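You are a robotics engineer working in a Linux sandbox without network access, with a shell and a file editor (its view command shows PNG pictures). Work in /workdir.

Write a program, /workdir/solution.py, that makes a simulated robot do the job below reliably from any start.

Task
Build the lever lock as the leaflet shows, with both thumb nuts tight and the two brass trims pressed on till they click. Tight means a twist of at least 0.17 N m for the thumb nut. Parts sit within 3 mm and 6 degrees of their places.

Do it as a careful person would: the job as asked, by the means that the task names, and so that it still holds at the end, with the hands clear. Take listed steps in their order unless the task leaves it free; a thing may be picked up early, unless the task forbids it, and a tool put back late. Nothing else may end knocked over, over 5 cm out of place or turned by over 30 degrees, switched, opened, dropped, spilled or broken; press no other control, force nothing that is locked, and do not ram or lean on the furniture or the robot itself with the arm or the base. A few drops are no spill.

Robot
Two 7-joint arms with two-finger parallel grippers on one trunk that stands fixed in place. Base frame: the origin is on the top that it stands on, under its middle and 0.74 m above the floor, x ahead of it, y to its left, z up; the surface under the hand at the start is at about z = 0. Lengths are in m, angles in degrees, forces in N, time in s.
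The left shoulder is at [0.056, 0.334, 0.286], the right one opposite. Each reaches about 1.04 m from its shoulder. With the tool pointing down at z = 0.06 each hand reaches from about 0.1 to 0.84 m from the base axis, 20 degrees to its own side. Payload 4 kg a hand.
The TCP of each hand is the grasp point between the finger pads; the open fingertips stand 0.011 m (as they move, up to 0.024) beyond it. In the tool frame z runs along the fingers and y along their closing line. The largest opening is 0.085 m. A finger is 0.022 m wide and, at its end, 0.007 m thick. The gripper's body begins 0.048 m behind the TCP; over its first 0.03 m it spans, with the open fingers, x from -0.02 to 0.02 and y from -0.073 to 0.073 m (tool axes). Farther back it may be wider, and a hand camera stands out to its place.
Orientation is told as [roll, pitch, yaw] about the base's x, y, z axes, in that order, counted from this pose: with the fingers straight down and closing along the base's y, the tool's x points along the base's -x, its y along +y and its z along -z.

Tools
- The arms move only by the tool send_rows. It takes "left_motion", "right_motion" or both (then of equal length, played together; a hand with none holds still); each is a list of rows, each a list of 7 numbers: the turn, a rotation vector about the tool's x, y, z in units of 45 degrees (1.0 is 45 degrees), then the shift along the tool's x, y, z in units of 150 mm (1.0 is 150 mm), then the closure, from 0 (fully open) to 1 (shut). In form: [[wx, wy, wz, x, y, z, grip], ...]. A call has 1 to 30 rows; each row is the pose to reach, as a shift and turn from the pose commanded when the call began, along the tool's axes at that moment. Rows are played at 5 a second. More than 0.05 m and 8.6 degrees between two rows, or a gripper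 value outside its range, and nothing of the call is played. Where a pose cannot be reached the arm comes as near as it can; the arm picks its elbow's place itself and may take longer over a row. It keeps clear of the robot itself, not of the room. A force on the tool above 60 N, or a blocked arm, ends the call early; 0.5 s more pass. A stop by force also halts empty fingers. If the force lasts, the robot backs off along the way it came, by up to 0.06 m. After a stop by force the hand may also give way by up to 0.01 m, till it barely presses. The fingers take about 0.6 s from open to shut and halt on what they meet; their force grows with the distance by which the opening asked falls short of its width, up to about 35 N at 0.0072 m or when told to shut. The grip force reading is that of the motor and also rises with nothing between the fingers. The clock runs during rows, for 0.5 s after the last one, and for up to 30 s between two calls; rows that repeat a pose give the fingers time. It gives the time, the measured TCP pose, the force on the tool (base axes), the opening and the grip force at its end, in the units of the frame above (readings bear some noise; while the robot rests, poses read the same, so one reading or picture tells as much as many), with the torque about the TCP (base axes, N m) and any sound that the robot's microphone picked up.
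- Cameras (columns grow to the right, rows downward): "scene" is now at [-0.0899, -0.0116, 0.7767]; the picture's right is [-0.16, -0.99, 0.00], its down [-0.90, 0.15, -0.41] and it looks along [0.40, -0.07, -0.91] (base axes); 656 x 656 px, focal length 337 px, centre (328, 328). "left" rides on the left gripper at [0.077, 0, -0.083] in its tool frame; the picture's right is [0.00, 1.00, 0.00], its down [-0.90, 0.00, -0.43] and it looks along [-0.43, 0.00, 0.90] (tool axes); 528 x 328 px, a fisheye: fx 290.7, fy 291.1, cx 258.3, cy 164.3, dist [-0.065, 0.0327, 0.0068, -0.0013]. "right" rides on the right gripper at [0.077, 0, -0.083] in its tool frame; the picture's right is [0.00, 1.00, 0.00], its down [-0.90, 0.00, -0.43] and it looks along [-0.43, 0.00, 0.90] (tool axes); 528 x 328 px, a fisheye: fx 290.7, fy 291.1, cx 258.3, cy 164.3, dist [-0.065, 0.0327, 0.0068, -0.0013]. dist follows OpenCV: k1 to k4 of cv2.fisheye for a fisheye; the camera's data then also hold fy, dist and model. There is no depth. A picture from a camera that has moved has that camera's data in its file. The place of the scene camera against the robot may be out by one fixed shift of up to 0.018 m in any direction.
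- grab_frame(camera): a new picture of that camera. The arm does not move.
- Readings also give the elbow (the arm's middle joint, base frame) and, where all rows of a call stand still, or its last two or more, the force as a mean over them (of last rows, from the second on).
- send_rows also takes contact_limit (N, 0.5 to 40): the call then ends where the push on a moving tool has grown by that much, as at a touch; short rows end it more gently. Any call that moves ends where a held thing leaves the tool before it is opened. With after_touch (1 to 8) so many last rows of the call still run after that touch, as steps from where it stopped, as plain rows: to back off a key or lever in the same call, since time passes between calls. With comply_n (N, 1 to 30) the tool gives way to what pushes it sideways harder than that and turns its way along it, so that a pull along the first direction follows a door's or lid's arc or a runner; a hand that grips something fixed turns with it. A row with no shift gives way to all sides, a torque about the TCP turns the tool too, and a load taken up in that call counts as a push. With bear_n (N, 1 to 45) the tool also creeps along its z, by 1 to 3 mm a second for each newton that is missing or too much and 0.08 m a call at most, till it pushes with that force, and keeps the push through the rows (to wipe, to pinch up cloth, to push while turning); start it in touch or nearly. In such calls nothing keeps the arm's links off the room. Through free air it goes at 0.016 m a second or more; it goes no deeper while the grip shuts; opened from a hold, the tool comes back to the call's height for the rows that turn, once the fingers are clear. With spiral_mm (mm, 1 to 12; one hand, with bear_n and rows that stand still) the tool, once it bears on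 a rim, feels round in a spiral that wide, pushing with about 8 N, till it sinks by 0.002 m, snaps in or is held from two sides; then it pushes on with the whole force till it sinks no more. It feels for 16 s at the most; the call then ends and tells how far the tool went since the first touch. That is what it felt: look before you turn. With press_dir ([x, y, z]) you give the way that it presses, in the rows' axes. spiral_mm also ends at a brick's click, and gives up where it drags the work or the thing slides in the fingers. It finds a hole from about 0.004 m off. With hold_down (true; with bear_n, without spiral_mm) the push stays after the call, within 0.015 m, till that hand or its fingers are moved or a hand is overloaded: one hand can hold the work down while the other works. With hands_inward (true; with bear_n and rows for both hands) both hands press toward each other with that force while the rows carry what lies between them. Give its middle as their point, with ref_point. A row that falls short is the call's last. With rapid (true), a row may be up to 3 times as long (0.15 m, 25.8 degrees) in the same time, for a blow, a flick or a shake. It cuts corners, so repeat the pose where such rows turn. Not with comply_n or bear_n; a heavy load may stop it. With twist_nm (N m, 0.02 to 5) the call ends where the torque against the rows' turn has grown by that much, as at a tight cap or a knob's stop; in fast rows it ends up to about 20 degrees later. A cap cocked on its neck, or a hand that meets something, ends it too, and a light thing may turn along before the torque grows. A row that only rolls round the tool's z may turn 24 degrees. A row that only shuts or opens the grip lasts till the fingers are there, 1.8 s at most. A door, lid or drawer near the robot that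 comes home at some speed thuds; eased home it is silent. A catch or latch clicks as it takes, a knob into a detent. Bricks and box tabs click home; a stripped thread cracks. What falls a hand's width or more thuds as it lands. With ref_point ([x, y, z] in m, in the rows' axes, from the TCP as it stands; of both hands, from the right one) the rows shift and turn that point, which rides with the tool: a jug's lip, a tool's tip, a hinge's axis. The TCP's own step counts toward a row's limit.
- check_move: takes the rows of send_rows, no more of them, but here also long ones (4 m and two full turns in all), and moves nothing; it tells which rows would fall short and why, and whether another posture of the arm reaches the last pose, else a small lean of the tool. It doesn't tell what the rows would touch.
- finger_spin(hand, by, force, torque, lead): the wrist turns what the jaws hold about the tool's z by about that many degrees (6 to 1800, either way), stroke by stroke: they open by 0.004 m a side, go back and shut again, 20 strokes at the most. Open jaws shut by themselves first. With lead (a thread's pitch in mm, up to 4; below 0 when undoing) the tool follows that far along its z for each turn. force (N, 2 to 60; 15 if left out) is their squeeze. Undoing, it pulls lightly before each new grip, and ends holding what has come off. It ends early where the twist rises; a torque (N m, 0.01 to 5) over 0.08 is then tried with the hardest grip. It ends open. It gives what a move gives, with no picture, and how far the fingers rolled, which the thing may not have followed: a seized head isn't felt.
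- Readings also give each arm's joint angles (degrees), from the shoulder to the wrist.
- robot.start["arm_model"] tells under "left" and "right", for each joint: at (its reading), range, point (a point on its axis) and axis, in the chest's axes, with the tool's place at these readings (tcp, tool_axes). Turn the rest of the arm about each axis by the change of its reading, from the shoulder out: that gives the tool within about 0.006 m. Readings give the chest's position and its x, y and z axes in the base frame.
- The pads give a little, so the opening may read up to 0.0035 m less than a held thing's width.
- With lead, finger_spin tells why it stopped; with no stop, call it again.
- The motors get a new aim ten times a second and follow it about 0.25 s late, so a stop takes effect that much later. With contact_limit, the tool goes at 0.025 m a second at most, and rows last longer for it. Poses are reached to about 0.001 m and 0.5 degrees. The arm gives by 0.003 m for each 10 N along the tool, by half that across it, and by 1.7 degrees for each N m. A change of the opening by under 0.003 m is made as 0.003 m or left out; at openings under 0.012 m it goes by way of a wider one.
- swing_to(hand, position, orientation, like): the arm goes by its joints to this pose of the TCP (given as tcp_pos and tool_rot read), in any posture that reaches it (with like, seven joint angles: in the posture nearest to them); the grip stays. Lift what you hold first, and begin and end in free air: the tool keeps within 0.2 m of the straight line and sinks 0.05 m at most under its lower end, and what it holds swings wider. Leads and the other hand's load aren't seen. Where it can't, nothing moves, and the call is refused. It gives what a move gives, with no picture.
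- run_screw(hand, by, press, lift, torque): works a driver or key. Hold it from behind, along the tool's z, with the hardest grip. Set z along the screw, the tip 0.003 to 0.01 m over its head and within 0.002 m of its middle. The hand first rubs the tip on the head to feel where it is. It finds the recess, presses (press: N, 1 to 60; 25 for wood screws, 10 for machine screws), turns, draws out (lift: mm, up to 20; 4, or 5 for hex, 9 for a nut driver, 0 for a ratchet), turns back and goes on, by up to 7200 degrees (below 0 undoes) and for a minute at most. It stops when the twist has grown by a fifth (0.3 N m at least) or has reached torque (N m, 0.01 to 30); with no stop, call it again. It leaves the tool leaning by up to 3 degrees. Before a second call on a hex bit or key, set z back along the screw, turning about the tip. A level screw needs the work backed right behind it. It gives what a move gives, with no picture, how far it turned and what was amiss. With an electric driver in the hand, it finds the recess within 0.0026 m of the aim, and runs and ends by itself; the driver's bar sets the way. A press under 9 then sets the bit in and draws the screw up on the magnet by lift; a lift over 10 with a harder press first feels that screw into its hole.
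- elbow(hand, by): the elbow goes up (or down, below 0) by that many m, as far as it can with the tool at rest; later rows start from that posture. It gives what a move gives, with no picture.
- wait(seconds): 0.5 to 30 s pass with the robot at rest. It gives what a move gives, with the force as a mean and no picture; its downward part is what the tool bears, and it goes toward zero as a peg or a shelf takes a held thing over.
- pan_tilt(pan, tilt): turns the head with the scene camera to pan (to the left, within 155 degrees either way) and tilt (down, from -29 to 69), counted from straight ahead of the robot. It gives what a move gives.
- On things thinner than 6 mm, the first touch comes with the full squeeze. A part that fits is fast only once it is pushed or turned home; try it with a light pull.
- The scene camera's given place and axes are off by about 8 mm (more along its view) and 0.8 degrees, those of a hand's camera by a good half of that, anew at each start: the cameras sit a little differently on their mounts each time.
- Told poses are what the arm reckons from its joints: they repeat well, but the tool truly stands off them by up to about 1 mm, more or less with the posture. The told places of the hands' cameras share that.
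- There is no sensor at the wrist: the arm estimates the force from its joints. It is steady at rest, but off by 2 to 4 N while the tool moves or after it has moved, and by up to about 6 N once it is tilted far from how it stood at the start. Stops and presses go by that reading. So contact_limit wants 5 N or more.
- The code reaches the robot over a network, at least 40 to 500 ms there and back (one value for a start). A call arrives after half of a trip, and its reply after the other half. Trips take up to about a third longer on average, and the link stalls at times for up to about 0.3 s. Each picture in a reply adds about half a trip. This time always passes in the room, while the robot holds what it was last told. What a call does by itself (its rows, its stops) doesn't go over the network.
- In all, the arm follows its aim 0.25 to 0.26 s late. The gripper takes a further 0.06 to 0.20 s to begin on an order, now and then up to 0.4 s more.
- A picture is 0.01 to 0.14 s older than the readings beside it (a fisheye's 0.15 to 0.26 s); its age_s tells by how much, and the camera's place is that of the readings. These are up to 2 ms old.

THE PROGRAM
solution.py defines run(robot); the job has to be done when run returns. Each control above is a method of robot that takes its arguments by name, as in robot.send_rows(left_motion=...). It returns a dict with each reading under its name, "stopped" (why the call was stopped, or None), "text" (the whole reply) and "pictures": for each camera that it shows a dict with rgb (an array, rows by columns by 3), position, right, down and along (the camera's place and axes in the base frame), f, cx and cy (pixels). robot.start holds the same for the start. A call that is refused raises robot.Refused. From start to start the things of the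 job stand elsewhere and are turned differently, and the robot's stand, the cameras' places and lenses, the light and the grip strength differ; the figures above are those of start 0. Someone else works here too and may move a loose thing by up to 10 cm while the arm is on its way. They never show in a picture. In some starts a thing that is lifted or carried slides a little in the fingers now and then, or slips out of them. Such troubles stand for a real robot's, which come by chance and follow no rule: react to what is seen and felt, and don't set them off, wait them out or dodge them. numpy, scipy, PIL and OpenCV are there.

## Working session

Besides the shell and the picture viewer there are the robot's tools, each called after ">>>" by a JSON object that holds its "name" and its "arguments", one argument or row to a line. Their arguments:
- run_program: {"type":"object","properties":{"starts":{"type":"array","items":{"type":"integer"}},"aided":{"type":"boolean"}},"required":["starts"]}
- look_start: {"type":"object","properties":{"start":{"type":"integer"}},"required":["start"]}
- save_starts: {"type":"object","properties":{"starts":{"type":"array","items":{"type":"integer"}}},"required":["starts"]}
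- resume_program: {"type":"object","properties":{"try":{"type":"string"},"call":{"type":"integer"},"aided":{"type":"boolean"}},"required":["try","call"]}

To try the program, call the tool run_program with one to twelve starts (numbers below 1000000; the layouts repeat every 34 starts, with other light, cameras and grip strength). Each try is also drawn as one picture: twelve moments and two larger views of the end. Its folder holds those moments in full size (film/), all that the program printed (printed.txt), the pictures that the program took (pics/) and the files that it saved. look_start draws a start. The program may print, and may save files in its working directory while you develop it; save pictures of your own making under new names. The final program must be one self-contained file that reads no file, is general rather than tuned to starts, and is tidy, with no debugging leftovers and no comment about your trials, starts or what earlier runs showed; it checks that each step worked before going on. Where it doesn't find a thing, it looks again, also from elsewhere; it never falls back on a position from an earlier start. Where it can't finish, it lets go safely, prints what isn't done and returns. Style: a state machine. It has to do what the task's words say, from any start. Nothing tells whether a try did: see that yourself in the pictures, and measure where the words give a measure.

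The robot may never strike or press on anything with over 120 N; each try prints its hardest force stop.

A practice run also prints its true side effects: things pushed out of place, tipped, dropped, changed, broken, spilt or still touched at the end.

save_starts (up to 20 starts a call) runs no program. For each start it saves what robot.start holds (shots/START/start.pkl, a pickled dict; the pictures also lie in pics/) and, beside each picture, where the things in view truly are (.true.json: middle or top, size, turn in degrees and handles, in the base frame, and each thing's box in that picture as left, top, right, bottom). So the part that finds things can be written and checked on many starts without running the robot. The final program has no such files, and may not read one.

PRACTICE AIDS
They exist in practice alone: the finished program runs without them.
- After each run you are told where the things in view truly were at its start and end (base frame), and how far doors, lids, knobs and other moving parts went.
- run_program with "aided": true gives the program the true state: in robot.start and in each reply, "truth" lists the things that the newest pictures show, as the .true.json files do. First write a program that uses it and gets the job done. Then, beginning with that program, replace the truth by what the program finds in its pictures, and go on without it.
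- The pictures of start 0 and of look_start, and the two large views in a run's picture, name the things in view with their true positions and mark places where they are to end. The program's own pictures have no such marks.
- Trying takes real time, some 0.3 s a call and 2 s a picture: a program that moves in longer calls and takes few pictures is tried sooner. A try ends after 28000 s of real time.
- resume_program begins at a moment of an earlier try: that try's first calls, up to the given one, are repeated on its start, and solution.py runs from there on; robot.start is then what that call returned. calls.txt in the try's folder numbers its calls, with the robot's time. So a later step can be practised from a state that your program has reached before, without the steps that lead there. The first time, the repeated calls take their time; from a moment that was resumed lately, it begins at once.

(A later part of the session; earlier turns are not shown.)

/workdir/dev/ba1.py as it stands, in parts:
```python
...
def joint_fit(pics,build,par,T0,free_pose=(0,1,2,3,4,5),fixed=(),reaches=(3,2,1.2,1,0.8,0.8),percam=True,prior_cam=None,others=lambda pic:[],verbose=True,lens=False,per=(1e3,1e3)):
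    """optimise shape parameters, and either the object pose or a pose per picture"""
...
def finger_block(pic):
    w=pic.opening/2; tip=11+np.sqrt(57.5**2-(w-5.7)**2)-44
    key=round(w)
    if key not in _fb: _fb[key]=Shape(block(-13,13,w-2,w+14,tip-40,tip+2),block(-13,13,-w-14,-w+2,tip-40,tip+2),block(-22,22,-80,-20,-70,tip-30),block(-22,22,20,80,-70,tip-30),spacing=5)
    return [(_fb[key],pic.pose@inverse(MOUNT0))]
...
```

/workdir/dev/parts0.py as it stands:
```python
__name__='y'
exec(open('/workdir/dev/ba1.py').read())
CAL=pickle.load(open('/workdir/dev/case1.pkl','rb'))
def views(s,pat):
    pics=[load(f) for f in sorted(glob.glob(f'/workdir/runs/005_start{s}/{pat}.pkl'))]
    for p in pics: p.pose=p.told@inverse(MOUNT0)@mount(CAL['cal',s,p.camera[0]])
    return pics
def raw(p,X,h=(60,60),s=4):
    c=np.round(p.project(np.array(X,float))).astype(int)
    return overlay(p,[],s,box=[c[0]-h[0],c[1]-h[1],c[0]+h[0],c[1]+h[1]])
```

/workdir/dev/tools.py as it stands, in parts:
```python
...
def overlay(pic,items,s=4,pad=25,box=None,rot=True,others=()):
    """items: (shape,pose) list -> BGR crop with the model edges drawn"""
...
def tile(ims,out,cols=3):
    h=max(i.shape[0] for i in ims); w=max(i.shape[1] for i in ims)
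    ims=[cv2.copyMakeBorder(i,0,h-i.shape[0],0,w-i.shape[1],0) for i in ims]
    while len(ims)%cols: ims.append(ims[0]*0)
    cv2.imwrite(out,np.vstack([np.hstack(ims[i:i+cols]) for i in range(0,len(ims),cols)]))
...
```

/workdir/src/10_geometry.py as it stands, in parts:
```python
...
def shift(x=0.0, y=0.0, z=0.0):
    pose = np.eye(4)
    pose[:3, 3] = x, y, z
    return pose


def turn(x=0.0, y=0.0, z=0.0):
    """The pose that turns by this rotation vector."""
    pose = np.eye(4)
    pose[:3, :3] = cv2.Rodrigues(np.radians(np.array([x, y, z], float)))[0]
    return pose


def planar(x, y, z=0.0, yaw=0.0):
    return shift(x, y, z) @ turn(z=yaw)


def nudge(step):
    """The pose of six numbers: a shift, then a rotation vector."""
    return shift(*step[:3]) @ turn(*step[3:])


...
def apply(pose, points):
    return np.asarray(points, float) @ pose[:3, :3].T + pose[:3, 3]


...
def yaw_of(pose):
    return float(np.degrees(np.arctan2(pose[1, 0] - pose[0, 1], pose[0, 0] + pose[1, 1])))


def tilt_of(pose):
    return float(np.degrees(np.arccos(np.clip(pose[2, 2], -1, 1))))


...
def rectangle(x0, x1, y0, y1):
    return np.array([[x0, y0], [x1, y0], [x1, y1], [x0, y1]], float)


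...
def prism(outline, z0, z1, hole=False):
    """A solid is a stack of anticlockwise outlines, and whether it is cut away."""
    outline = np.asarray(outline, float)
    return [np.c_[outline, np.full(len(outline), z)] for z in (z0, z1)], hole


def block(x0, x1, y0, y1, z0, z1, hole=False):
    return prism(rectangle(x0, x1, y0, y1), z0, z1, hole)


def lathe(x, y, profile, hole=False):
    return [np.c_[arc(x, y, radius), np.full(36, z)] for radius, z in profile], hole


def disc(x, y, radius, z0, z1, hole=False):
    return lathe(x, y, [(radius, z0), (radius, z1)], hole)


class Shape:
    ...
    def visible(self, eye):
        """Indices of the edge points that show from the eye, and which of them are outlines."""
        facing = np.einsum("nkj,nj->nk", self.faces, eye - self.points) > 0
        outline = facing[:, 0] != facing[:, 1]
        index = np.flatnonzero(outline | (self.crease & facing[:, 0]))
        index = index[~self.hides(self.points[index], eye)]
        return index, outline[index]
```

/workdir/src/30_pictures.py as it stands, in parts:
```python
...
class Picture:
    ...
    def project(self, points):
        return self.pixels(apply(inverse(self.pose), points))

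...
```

View /workdir/v/a.png

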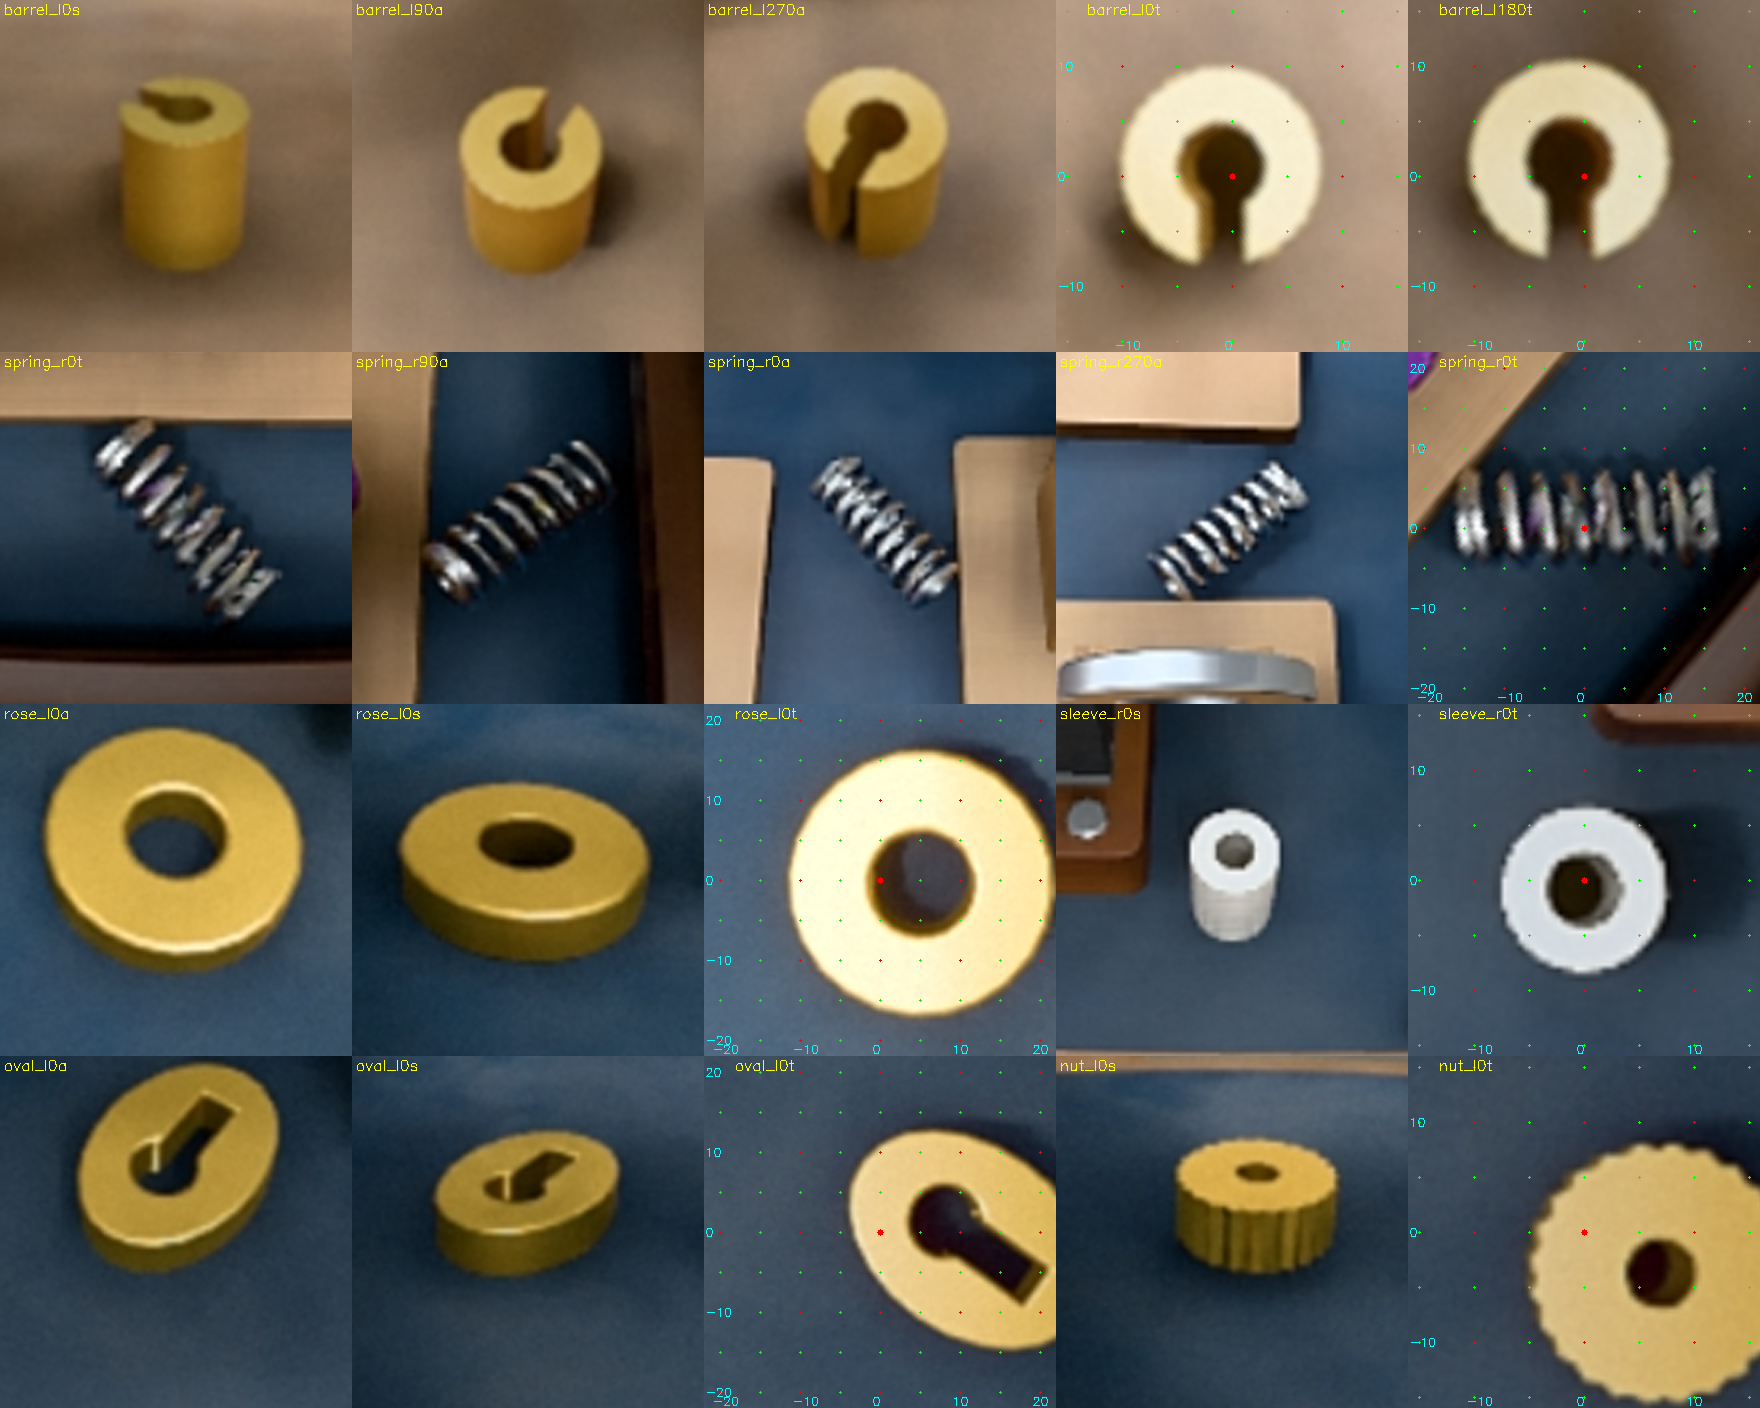

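View /workdir/v/b.png

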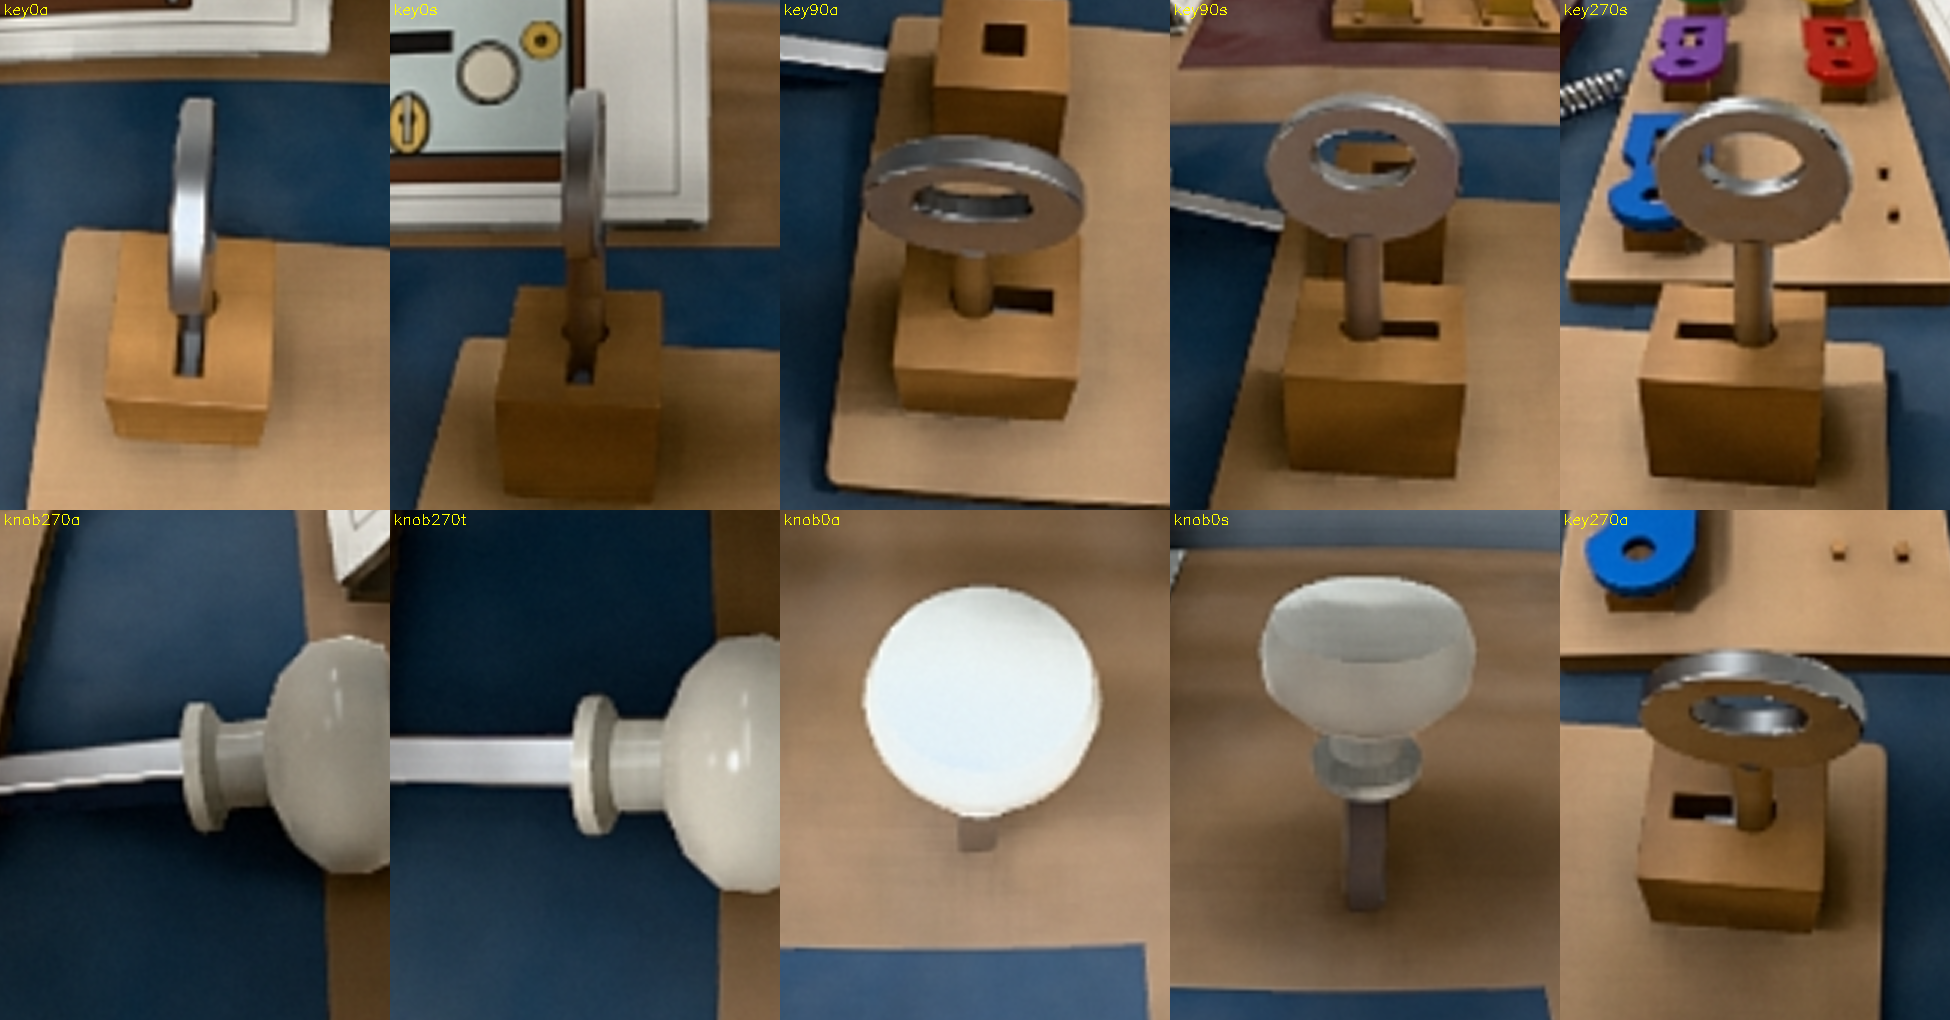

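View /workdir/v/c.png

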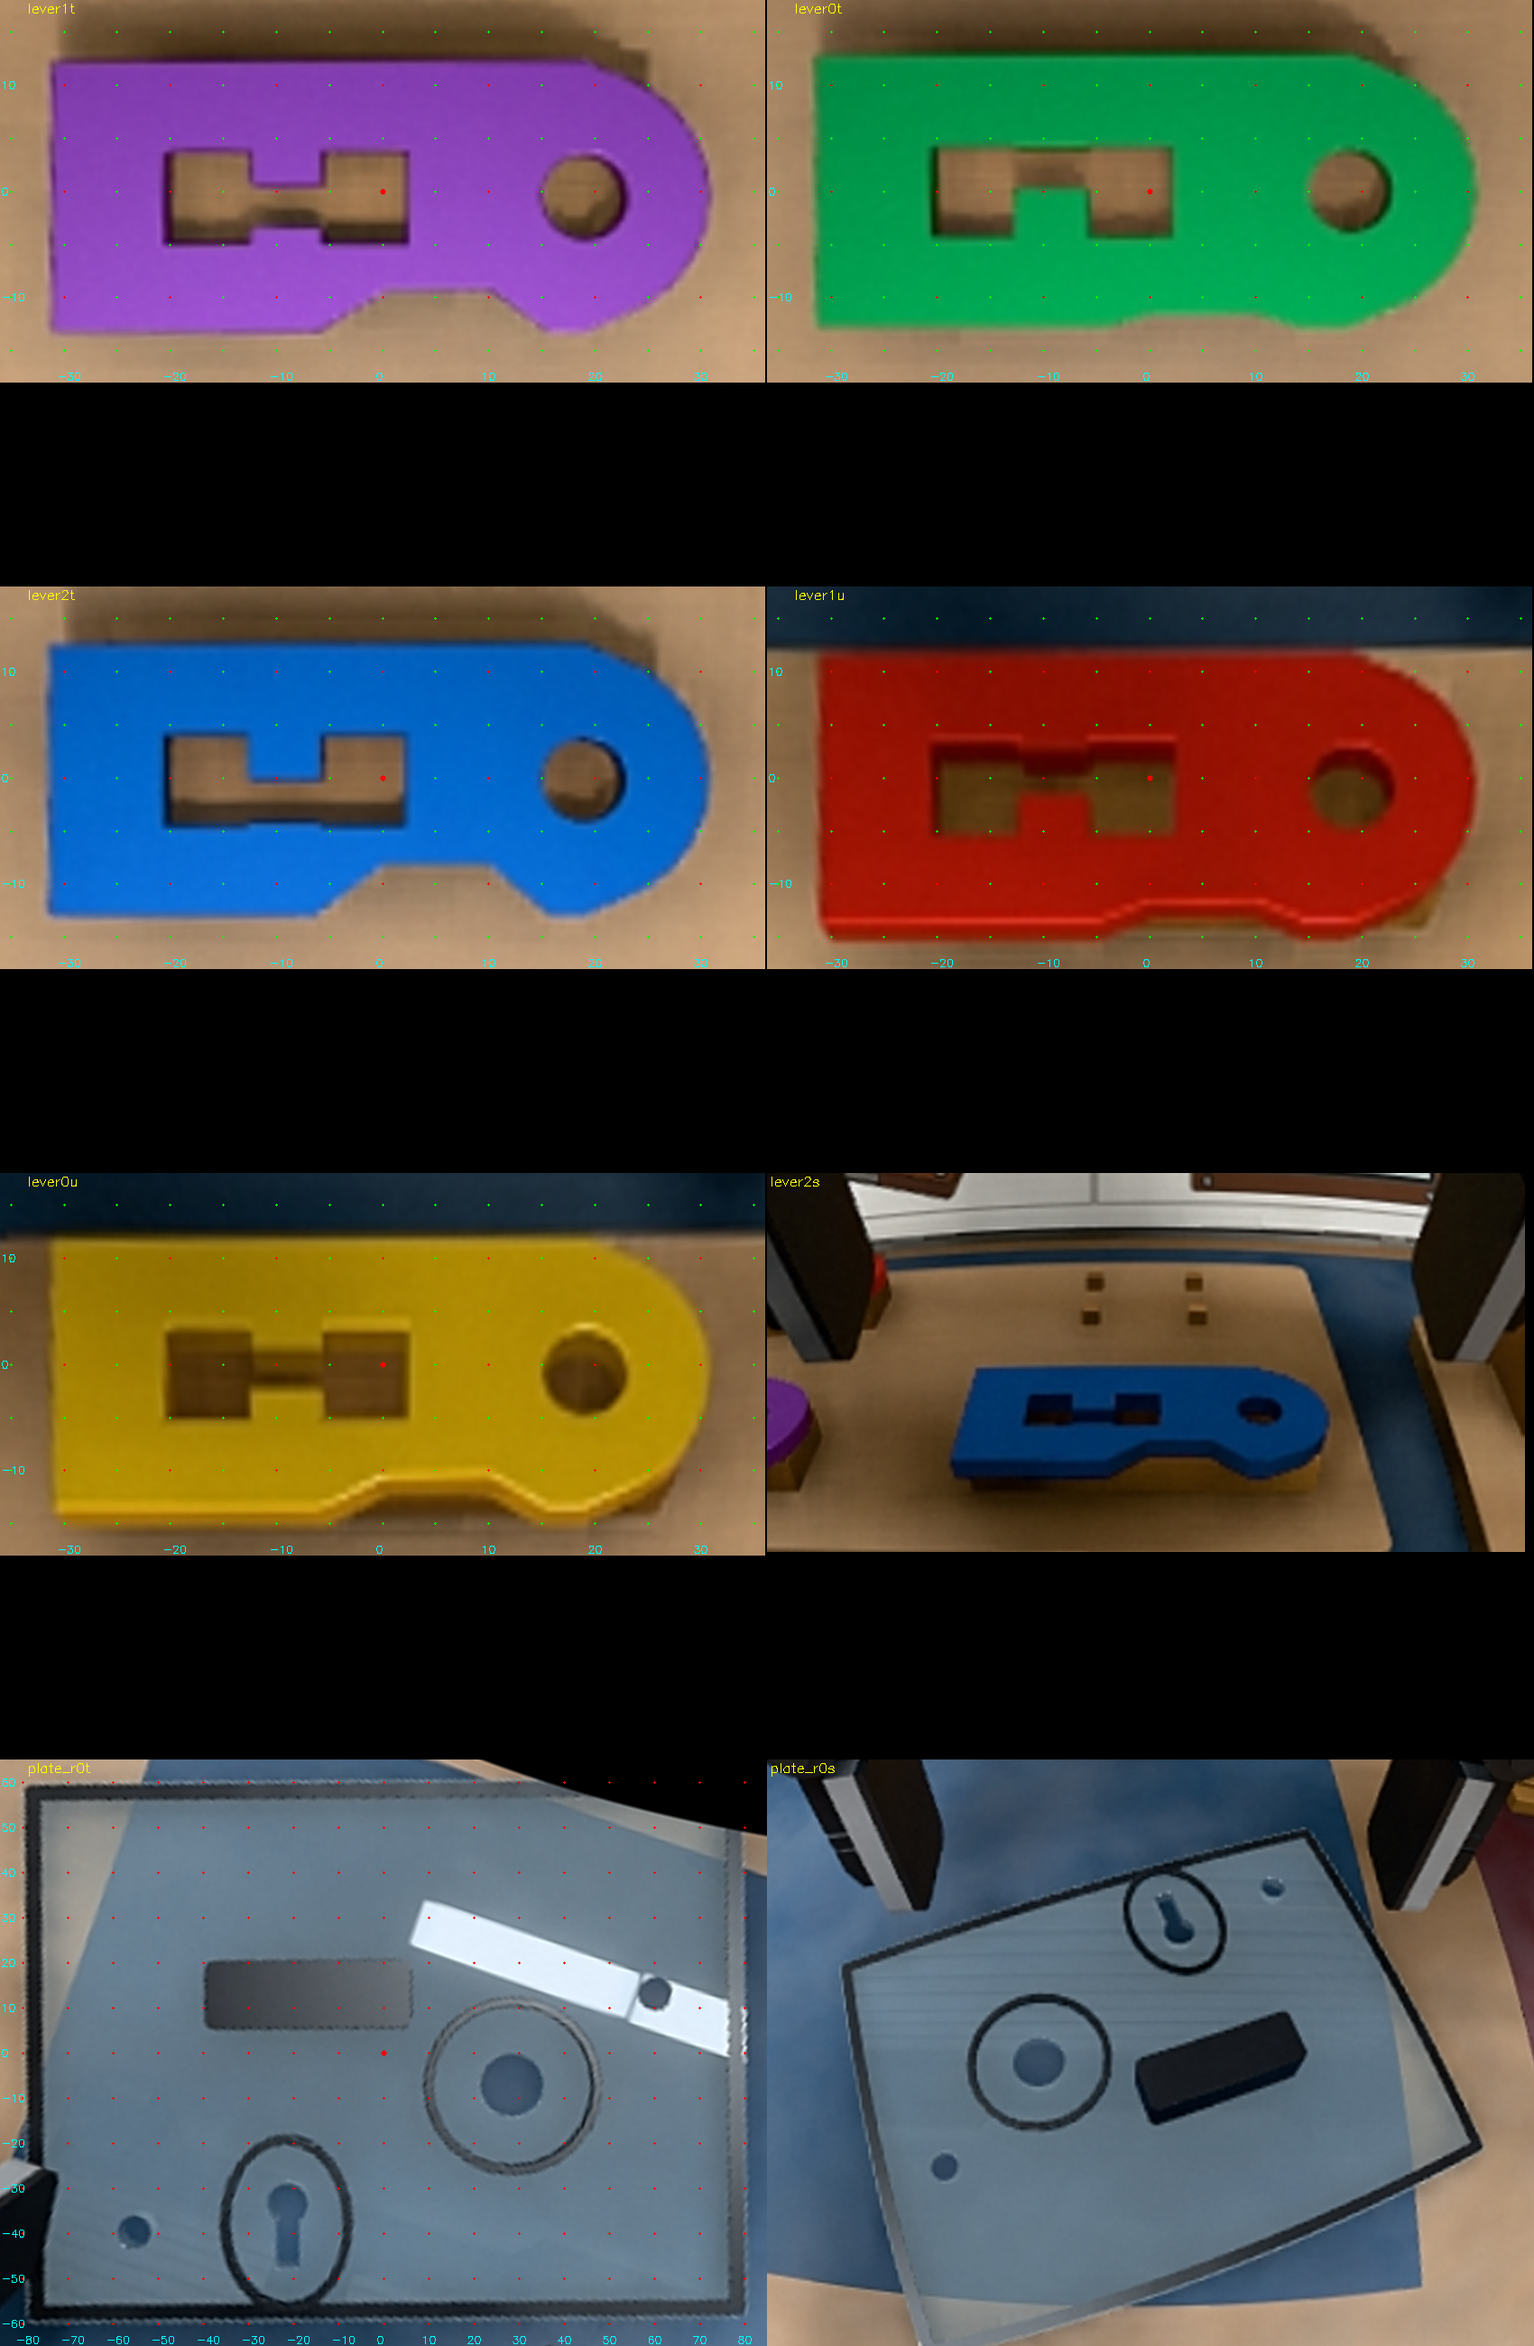

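```bash
cd /workdir; cat > dev/parts1.py <<'EOF'
exec(open('/workdir/dev/parts0.py').read())
def keyhole(r,w,l,y0=0):
    a=np.degrees(np.arcsin(w/r))
    n=np.radians(np.linspace(-90+a,270-a,30))
    return np.r_[np.c_[r*np.cos(n),y0+r*np.sin(n)],[(-w,y0-l),(w,y0-l)]]
def barrel(p):
    a=np.radians(np.linspace(-90+np.degrees(np.arcsin(p['w']/p['R'])),270-np.degrees(np.arcsin(p['w']/p['R'])),34))
    return Shape(prism(np.r_[np.c_[p['R']*np.cos(a),p['R']*np.sin(a)],keyhole(p['r'],p['w'],1)[:-2][::-1]],0,p['h']))
M={}
M['latch']=(lambda p:Shape(prism([(p['x0'],p['w']),(p['x1'],-p['w']),(p['x2'],-p['w']),(p['x2'],p['w'])],0,p['h']),block(p['x2'],p['x3'],-p['s'],p['s'],0,p['h2']),block(p['x3'],p['x4'],p['y0'],p['y1'],0,p['h3'])),
  dict(x0=-62.5,x1=-50.5,x2=-30,x3=54,x4=62,w=10,s=4,h=18,h2=16,h3=16,y0=-18,y1=10),['x4'],[(0,'latch_l*',planar(237,137,0,92)),(1,'latch_l*',planar(377,279,0,-77))])
M['dead']=(lambda p:Shape(block(p['x0'],p['x1'],-p['w'],p['w'],0,p['h']),block(p['x1'],p['x2'],-p['s'],p['s'],0,p['t']),disc(0,0,p['r'],0,p['t'],True),block(p['a'],p['b'],-p['c'],p['c'],p['t'],p['h2'])),
  dict(x0=-87,x1=-54,x2=12,w=14,s=12,h=18,t=3,r=4,a=-38,b=-32,c=3,h2=24),[],[(1,'dead_l*',planar(296,71,0,2))])
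M['foll']=(lambda p:Shape(disc(0,0,p['R'],0,p['h']),block(-p['s'],p['s'],-p['s'],p['s'],0,p['h'],True),prism(apply(turn(z=p['a']),np.c_[rectangle(10.3,p['l'],-p['w'],p['w']),[0]*4])[:,:2],p['z0'],p['z1'])),
  dict(R=10.8,h=22,s=4.4,a=114,l=32,w=3.2,z0=4,z1=13),[],[(1,'foll_l*',planar(372,147,0,44)@shift(2,-10.5))])
M['snib']=(lambda p:Shape(block(p['x0'],-p['n'],-p['w'],p['w'],0,p['h']),block(-p['n'],p['n'],-p['s'],p['s'],0,p['h2']),block(p['n'],p['x1'],-p['v'],p['v'],0,p['h'])),
  dict(x0=-17,x1=11,n=2.5,w=9,s=5,v=11,h=20,h2=19),[],[(1,'snib_l*',planar(440,78,0,136)@shift(2,0.5))])
M['barrel']=(barrel,dict(R=8.7,r=3.8,w=2.1,h=22),[],[(1,'barrel_l*',planar(579,150,0,150)@shift(-1,1))])
ring=lambda p:Shape(disc(0,0,p['R'],0,p['h']),disc(0,0,p['r'],0,p['h'],True))
M['rose']=(ring,dict(R=16.5,r=6.7,h=8),[],[(0,'rose_l*',planar(223,28))])
M['nut']=(ring,dict(R=12,r=3,h=12),[],[(0,'nut_l*',planar(450,89))])
M['sleeve']=(ring,dict(R=7.2,r=3.4,h=25),[],[(0,'sleeve_r*',planar(217,-213))])
M['oval']=(lambda p:Shape(prism(arc(0,p['c'],p['a'],radius_y=p['b']),0,p['h']),prism(keyhole(p['r'],p['w'],p['l']),0,p['h'],True)),dict(a=11.7,b=16.5,c=-4,h=8,r=4.4,w=2.6,l=14.5),[],[(0,'oval_l*',planar(420,151.5,0,55))])
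def lever(p):
    return Shape(prism(np.r_[[(p['x0'],p['w']),(p['x0'],-p['w']),(p['a'],-p['w']),(p['b'],p['d']),(p['c'],p['d']),(p['e'],-p['w']),(0,-p['w'])],arc(0,0,p['R'],-70,70),[(0,p['w'])]],p['z'],p['z']+p['t']),disc(0,0,p['r'],p['z'],p['z']+p['t'],True),
       prism([(p['g0'],-p['g']),(p['g1'],-p['g']),(p['g1'],p['ga']),(p['g2'],p['ga']),(p['g2'],-p['g']),(p['g3'],-p['g']),(p['g3'],p['g']),(p['g2'],p['g']),(p['g2'],p['gb']),(p['g1'],p['gb']),(p['g1'],p['g']),(p['g0'],p['g'])],p['z'],p['z']+p['t'],True))
LP=dict(x0=-50.3,w=12.8,a=-25,b=-19,c=-8.5,e=-3.5,d=-8.8,R=12,r=4,t=4,z=16,g0=-39.5,g1=-31.5,g2=-25,g3=-16.7,g=4.3,ga=-3,gb=1)
for n,pat,x,y,d,ga in [('purple','lever1[ats]',425,-111,-8.8,-3),('green','lever0[ats]',425,-17,-11.8,0.2),('blue','lever2[ats]',425,-205,-8,-4),('red','lever1[us]',481,-111,-10.8,-0.8),('yellow','lever0[us]',481,-17,-9.8,-1.8)]:
    M[n]=(lever,dict(LP,d=d,ga=ga,gb=ga+3.9),[],[(0,pat,planar(x-.4,y-19,0,-90))])
def plate(p):
    t=p['t']
    return Shape(block(-p['a'],p['a'],-p['b'],p['b'],0,t),block(p['i']-p['a'],p['a']-p['i'],p['i']-p['b'],p['b']-p['i'],t-.01,t,True),block(p['h0'],p['h1'],p['h2'],p['h3'],t,p['h']),
      disc(p['fx'],p['fy'],p['fo'],t,p['z']),disc(p['fx'],p['fy'],p['fi'],t,p['z'],True),prism(arc(p['ox'],p['oy'],p['oa'],radius_y=p['ob']),t,p['z']),prism(arc(p['ox'],p['oy'],p['oa']-p['ow'],radius_y=p['ob']-p['ow']),t,p['z'],True),
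      disc(p['fx'],p['fy'],p['fr'],t-.01,t,True),disc(p['s1x'],p['s1y'],p['sr'],t-.01,t,True),disc(p['s2x'],p['s2y'],p['sr'],t-.01,t,True))
M['plate']=(plate,dict(a=80,b=60,t=3,i=3,h0=-38,h1=3,h2=5,h3=19,h=17,fx=28,fy=-8,fo=19.5,fi=17.5,z=5,ox=-22,oy=-38,oa=14.5,ob=19.5,ow=2,fr=6.7,s1x=-56,s1y=-40,s2x=60,s2y=12,sr=3.6),[],[(1,'plate_r*',planar(254,-378,0,109)@shift(0.5,.5))])
def key(p):
    return Shape(prism(arc(0,p['c'],p['a'],radius_y=p['b']),-p['t'],p['t']),prism(arc(0,p['c2'],p['a2'],radius_y=p['b2']),-p['t'],p['t'],True),pose=turn(z=90)@turn(x=90))
M['key']=(key,dict(c=67,a=16,b=13,c2=69,a2=8.5,b2=6,t=2.5),[],[(0,'key*',planar(452,-298,0,-94))])
def knob(p):
    return Shape(block(-p['s'],p['s'],-p['s'],p['s'],0,p['z0']),lathe(0,0,[(p['r0'],p['z0']),(p['r0'],p['z1']),(p['r1'],p['z1']+1.5),(p['r1'],p['z2']),(p['r3'],p['z2']+3),(p['r4'],p['z2']+7),(p['r5'],p['z2']+12),(p['r6'],p['z2']+17),(p['r7'],p['h']-1.5),(p['r8'],p['h'])]))
M['knob']=(knob,dict(s=3.7,z0=34,r0=10,z1=37,r1=6.5,z2=46,r3=12.5,r4=16.5,r5=18,r6=17,r7=14,r8=9,h=68),[],[(1,'knob*',planar(553,-415,0,6)),(0,'knob*',shift(507,-376,12)@turn(y=76)@shift(0,0,-34))])
def coarse(pics,sh,T,free):
    from scipy.optimize import minimize
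    for sig in (4,2):
        G=[cv2.GaussianBlur(np.minimum(np.sqrt(cv2.Sobel(p.image,cv2.CV_32F,1,0)**2+cv2.Sobel(p.image,cv2.CV_32F,0,1)**2).max(2),80),(0,0),sig) for p in pics]
        vis=[p.visible(sh,T,finger_block(p))[0] for p in pics]
        def TT(x):
            s=np.zeros(6); s[list(free)]=x; return T@nudge(s)
        f=lambda x:-sum(cv2.remap(g,p.project(apply(TT(x),sh.points[i])).astype(np.float32)[None],None,cv2.INTER_LINEAR).sum() for p,g,i in zip(pics,G,vis) if len(i))
        T=TT(minimize(f,np.zeros(len(free)),method='Nelder-Mead',options=dict(initial_simplex=np.r_[np.zeros((1,len(free))),np.eye(len(free))],xatol=0.05,fatol=5)).x)
    return T
ims=[]
for n in sys.argv[1:] or M:
    b,par,fx,sets=M[n]
    for s,pat,T in sets:
        pics=views(s,pat); free=(0,1,5) if tilt_of(T)<1 else range(6)
        T=coarse(pics,b(par),T,free)
        print(n,end=' ')
        q,Ts=joint_fit(pics,b,par,T,free_pose=free,fixed=fx,percam=False,reaches=(3,3,2,2,1.5,1.2,1,1),others=finger_block)
        print('   ',Ts[0][:3,3],round(yaw_of(Ts[0]),1))
    k=min(1,len(pics)-1); im=overlay(pics[k],[(b(q),Ts[0])],4,8,others=finger_block(pics[k])); f=min(1,440/max(im.shape[:2])) if not sys.argv[1:] else 1; ims.append(cv2.resize(im,None,fx=f,fy=f,interpolation=cv2.INTER_AREA))
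tile(ims,'/workdir/v/a.png',4)
EOF
python3 dev/parts1.py
```

```text
latch rms 0.230 meanw 0.43 x0=-63.37 x1=-51.29 x2=-30.35 x3=53.76 w=9.97 s=4.03 h=17.04 h2=14.89 h3=14.86 y0=-17.72 y1=9.81
    [237.29 137.52   0.  ] 92.2
latch rms 0.259 meanw 0.33 x0=-64.22 x1=-50.97 x2=-30.09 x3=53.95 w=9.90 s=3.97 h=17.07 h2=15.17 h3=15.39 y0=-17.81 y1=9.99
    [377.61 277.49   0.  ] -77.3
dead rms 0.239 meanw 0.38 x0=-86.96 x1=-54.06 x2=12.18 w=13.94 s=12.11 h=16.82 t=3.02 r=3.82 a=-37.89 b=-33.20 c=2.80 h2=24.07
    [295.96  70.46   0.  ] 1.8
foll rms 0.222 meanw 0.34 R=10.73 h=21.15 s=4.36 a=113.87? l=31.05 w=3.44 z0=5.77 z1=15.12
    [380.83 140.47   0.  ] 44.3
snib rms 0.232 meanw 0.38 x0=-16.88 x1=11.20 n=2.58 w=9.03 s=5.07 v=10.92 h=19.42 h2=19.34
    [438.57  79.04   0.  ] 135.7
barrel rms 0.238 meanw 0.38 R=9.06 r=3.80 w=2.13 h=21.43
    [579.46 148.36   0.  ] 150.4
rose rms 0.261 meanw 0.34 R=16.80 r=6.50 h=6.79
    [223.59  27.52   0.  ] 3.4
nut rms 0.248 meanw 0.36 R=11.97 r=3.03 h=12.21
    [450.74  88.79   0.  ] 1.6
sleeve rms 0.221 meanw 0.47 R=7.65 r=3.22 h=23.88
    [ 217.32 -212.84    0.  ] 1.0
oval rms 0.243 meanw 0.41 a=12.06 b=17.11 c=-4.05 h=6.81 r=4.44 w=2.77 l=13.87
    [420.67 151.15   0.  ] 54.5
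purple rms 0.221 meanw 0.46 x0=-50.75 w=12.88 a=-25.88? b=-18.55? c=-8.92? e=-3.28? d=-8.78 R=11.99 r=4.04 t=3.35 z=15.65 g0=-39.97 g1=-31.67 g2=-24.84 g3=-16.70 g=4.44 ga=-2.82 gb=1.32
    [ 424.59 -130.22    0.  ] -89.8
green rms 0.195 meanw 0.53 x0=-51.02 w=13.01 a=-23.37? b=-19.02? c=-9.17? e=-5.56? d=-11.80 R=11.91 r=3.87 t=3.64 z=14.96 g0=-40.01 g1=-32.23 g2=-25.16 g3=-17.01 g=4.40 ga=0.31 gb=4.22
    [425.17 -36.59   0.  ] -89.8
blue rms 0.192 meanw 0.54 x0=-50.83 w=13.01 a=-25.26 b=-19.29 c=-9.03 e=-3.20 d=-8.10 R=11.95 r=3.86 t=3.48 z=15.37 g0=-40.01 g1=-32.02 g2=-24.97 g3=-17.12 g=4.20 ga=-4.03 gb=-0.10
    [ 424.93 -224.27    0.  ] -89.9
red rms 0.185 meanw 0.56 x0=-51.05 w=13.27 a=-24.53? b=-19.09? c=-8.95? e=-3.99? d=-11.36 R=11.94 r=3.92 t=3.39 z=14.85 g0=-40.21 g1=-32.05 g2=-25.06 g3=-16.94 g=4.30 ga=-0.56 gb=3.45
    [ 481.2  -130.43    0.  ] -90.1
yellow rms 0.176 meanw 0.59 x0=-50.99 w=13.23 a=-25.61? b=-19.19? c=-8.74? e=-3.45? d=-10.21 R=11.97 r=3.92 t=3.50 z=14.75 g0=-40.16 g1=-32.01 g2=-25.12 g3=-16.86 g=4.18 ga=-1.28 gb=2.29
    [481.22 -36.41   0.  ] -89.8
plate rms 0.200 meanw 0.52 a=79.39 b=59.34 t=3.13 i=3.05 h0=-36.01 h1=5.22 h2=5.19 h3=19.00 h=15.63 fx=28.04 fy=-8.06 fo=19.69 fi=17.42 z=3.71 ox=-22.14 oy=-38.19 oa=14.52 ob=19.55 ow=1.94 fr=6.85 s1x=-56.07 s1y=-40.05 s2x=60.26 s2y=12.11 sr=3.46
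    [ 253.34 -377.93    0.  ] 109.4
key rms 0.268 meanw 0.29 c=66.23 a=15.76 b=12.72 c2=68.86 a2=8.04 b2=5.66 t=2.39
    [ 452.01 -298.31    0.  ] -94.2
knob rms 0.216 meanw 0.39 s=3.60 z0=33.77? r0=9.81 z1=36.66 r1=6.07? z2=46.83? r3=14.18? r4=17.47 r5=18.05 r6=16.63 r7=16.22 r8=9.00? h=66.18
    [ 552.44 -415.8     0.  ] -0.8
knob rms 0.230 meanw 0.43 s=3.41 z0=33.81? r0=10.13 z1=36.77? r1=6.53 z2=45.39? r3=13.07? r4=16.95 r5=18.26 r6=17.26 r7=13.36? r8=9.13? h=67.51?
    [ 474.67 -375.18    3.24] -2.3
```

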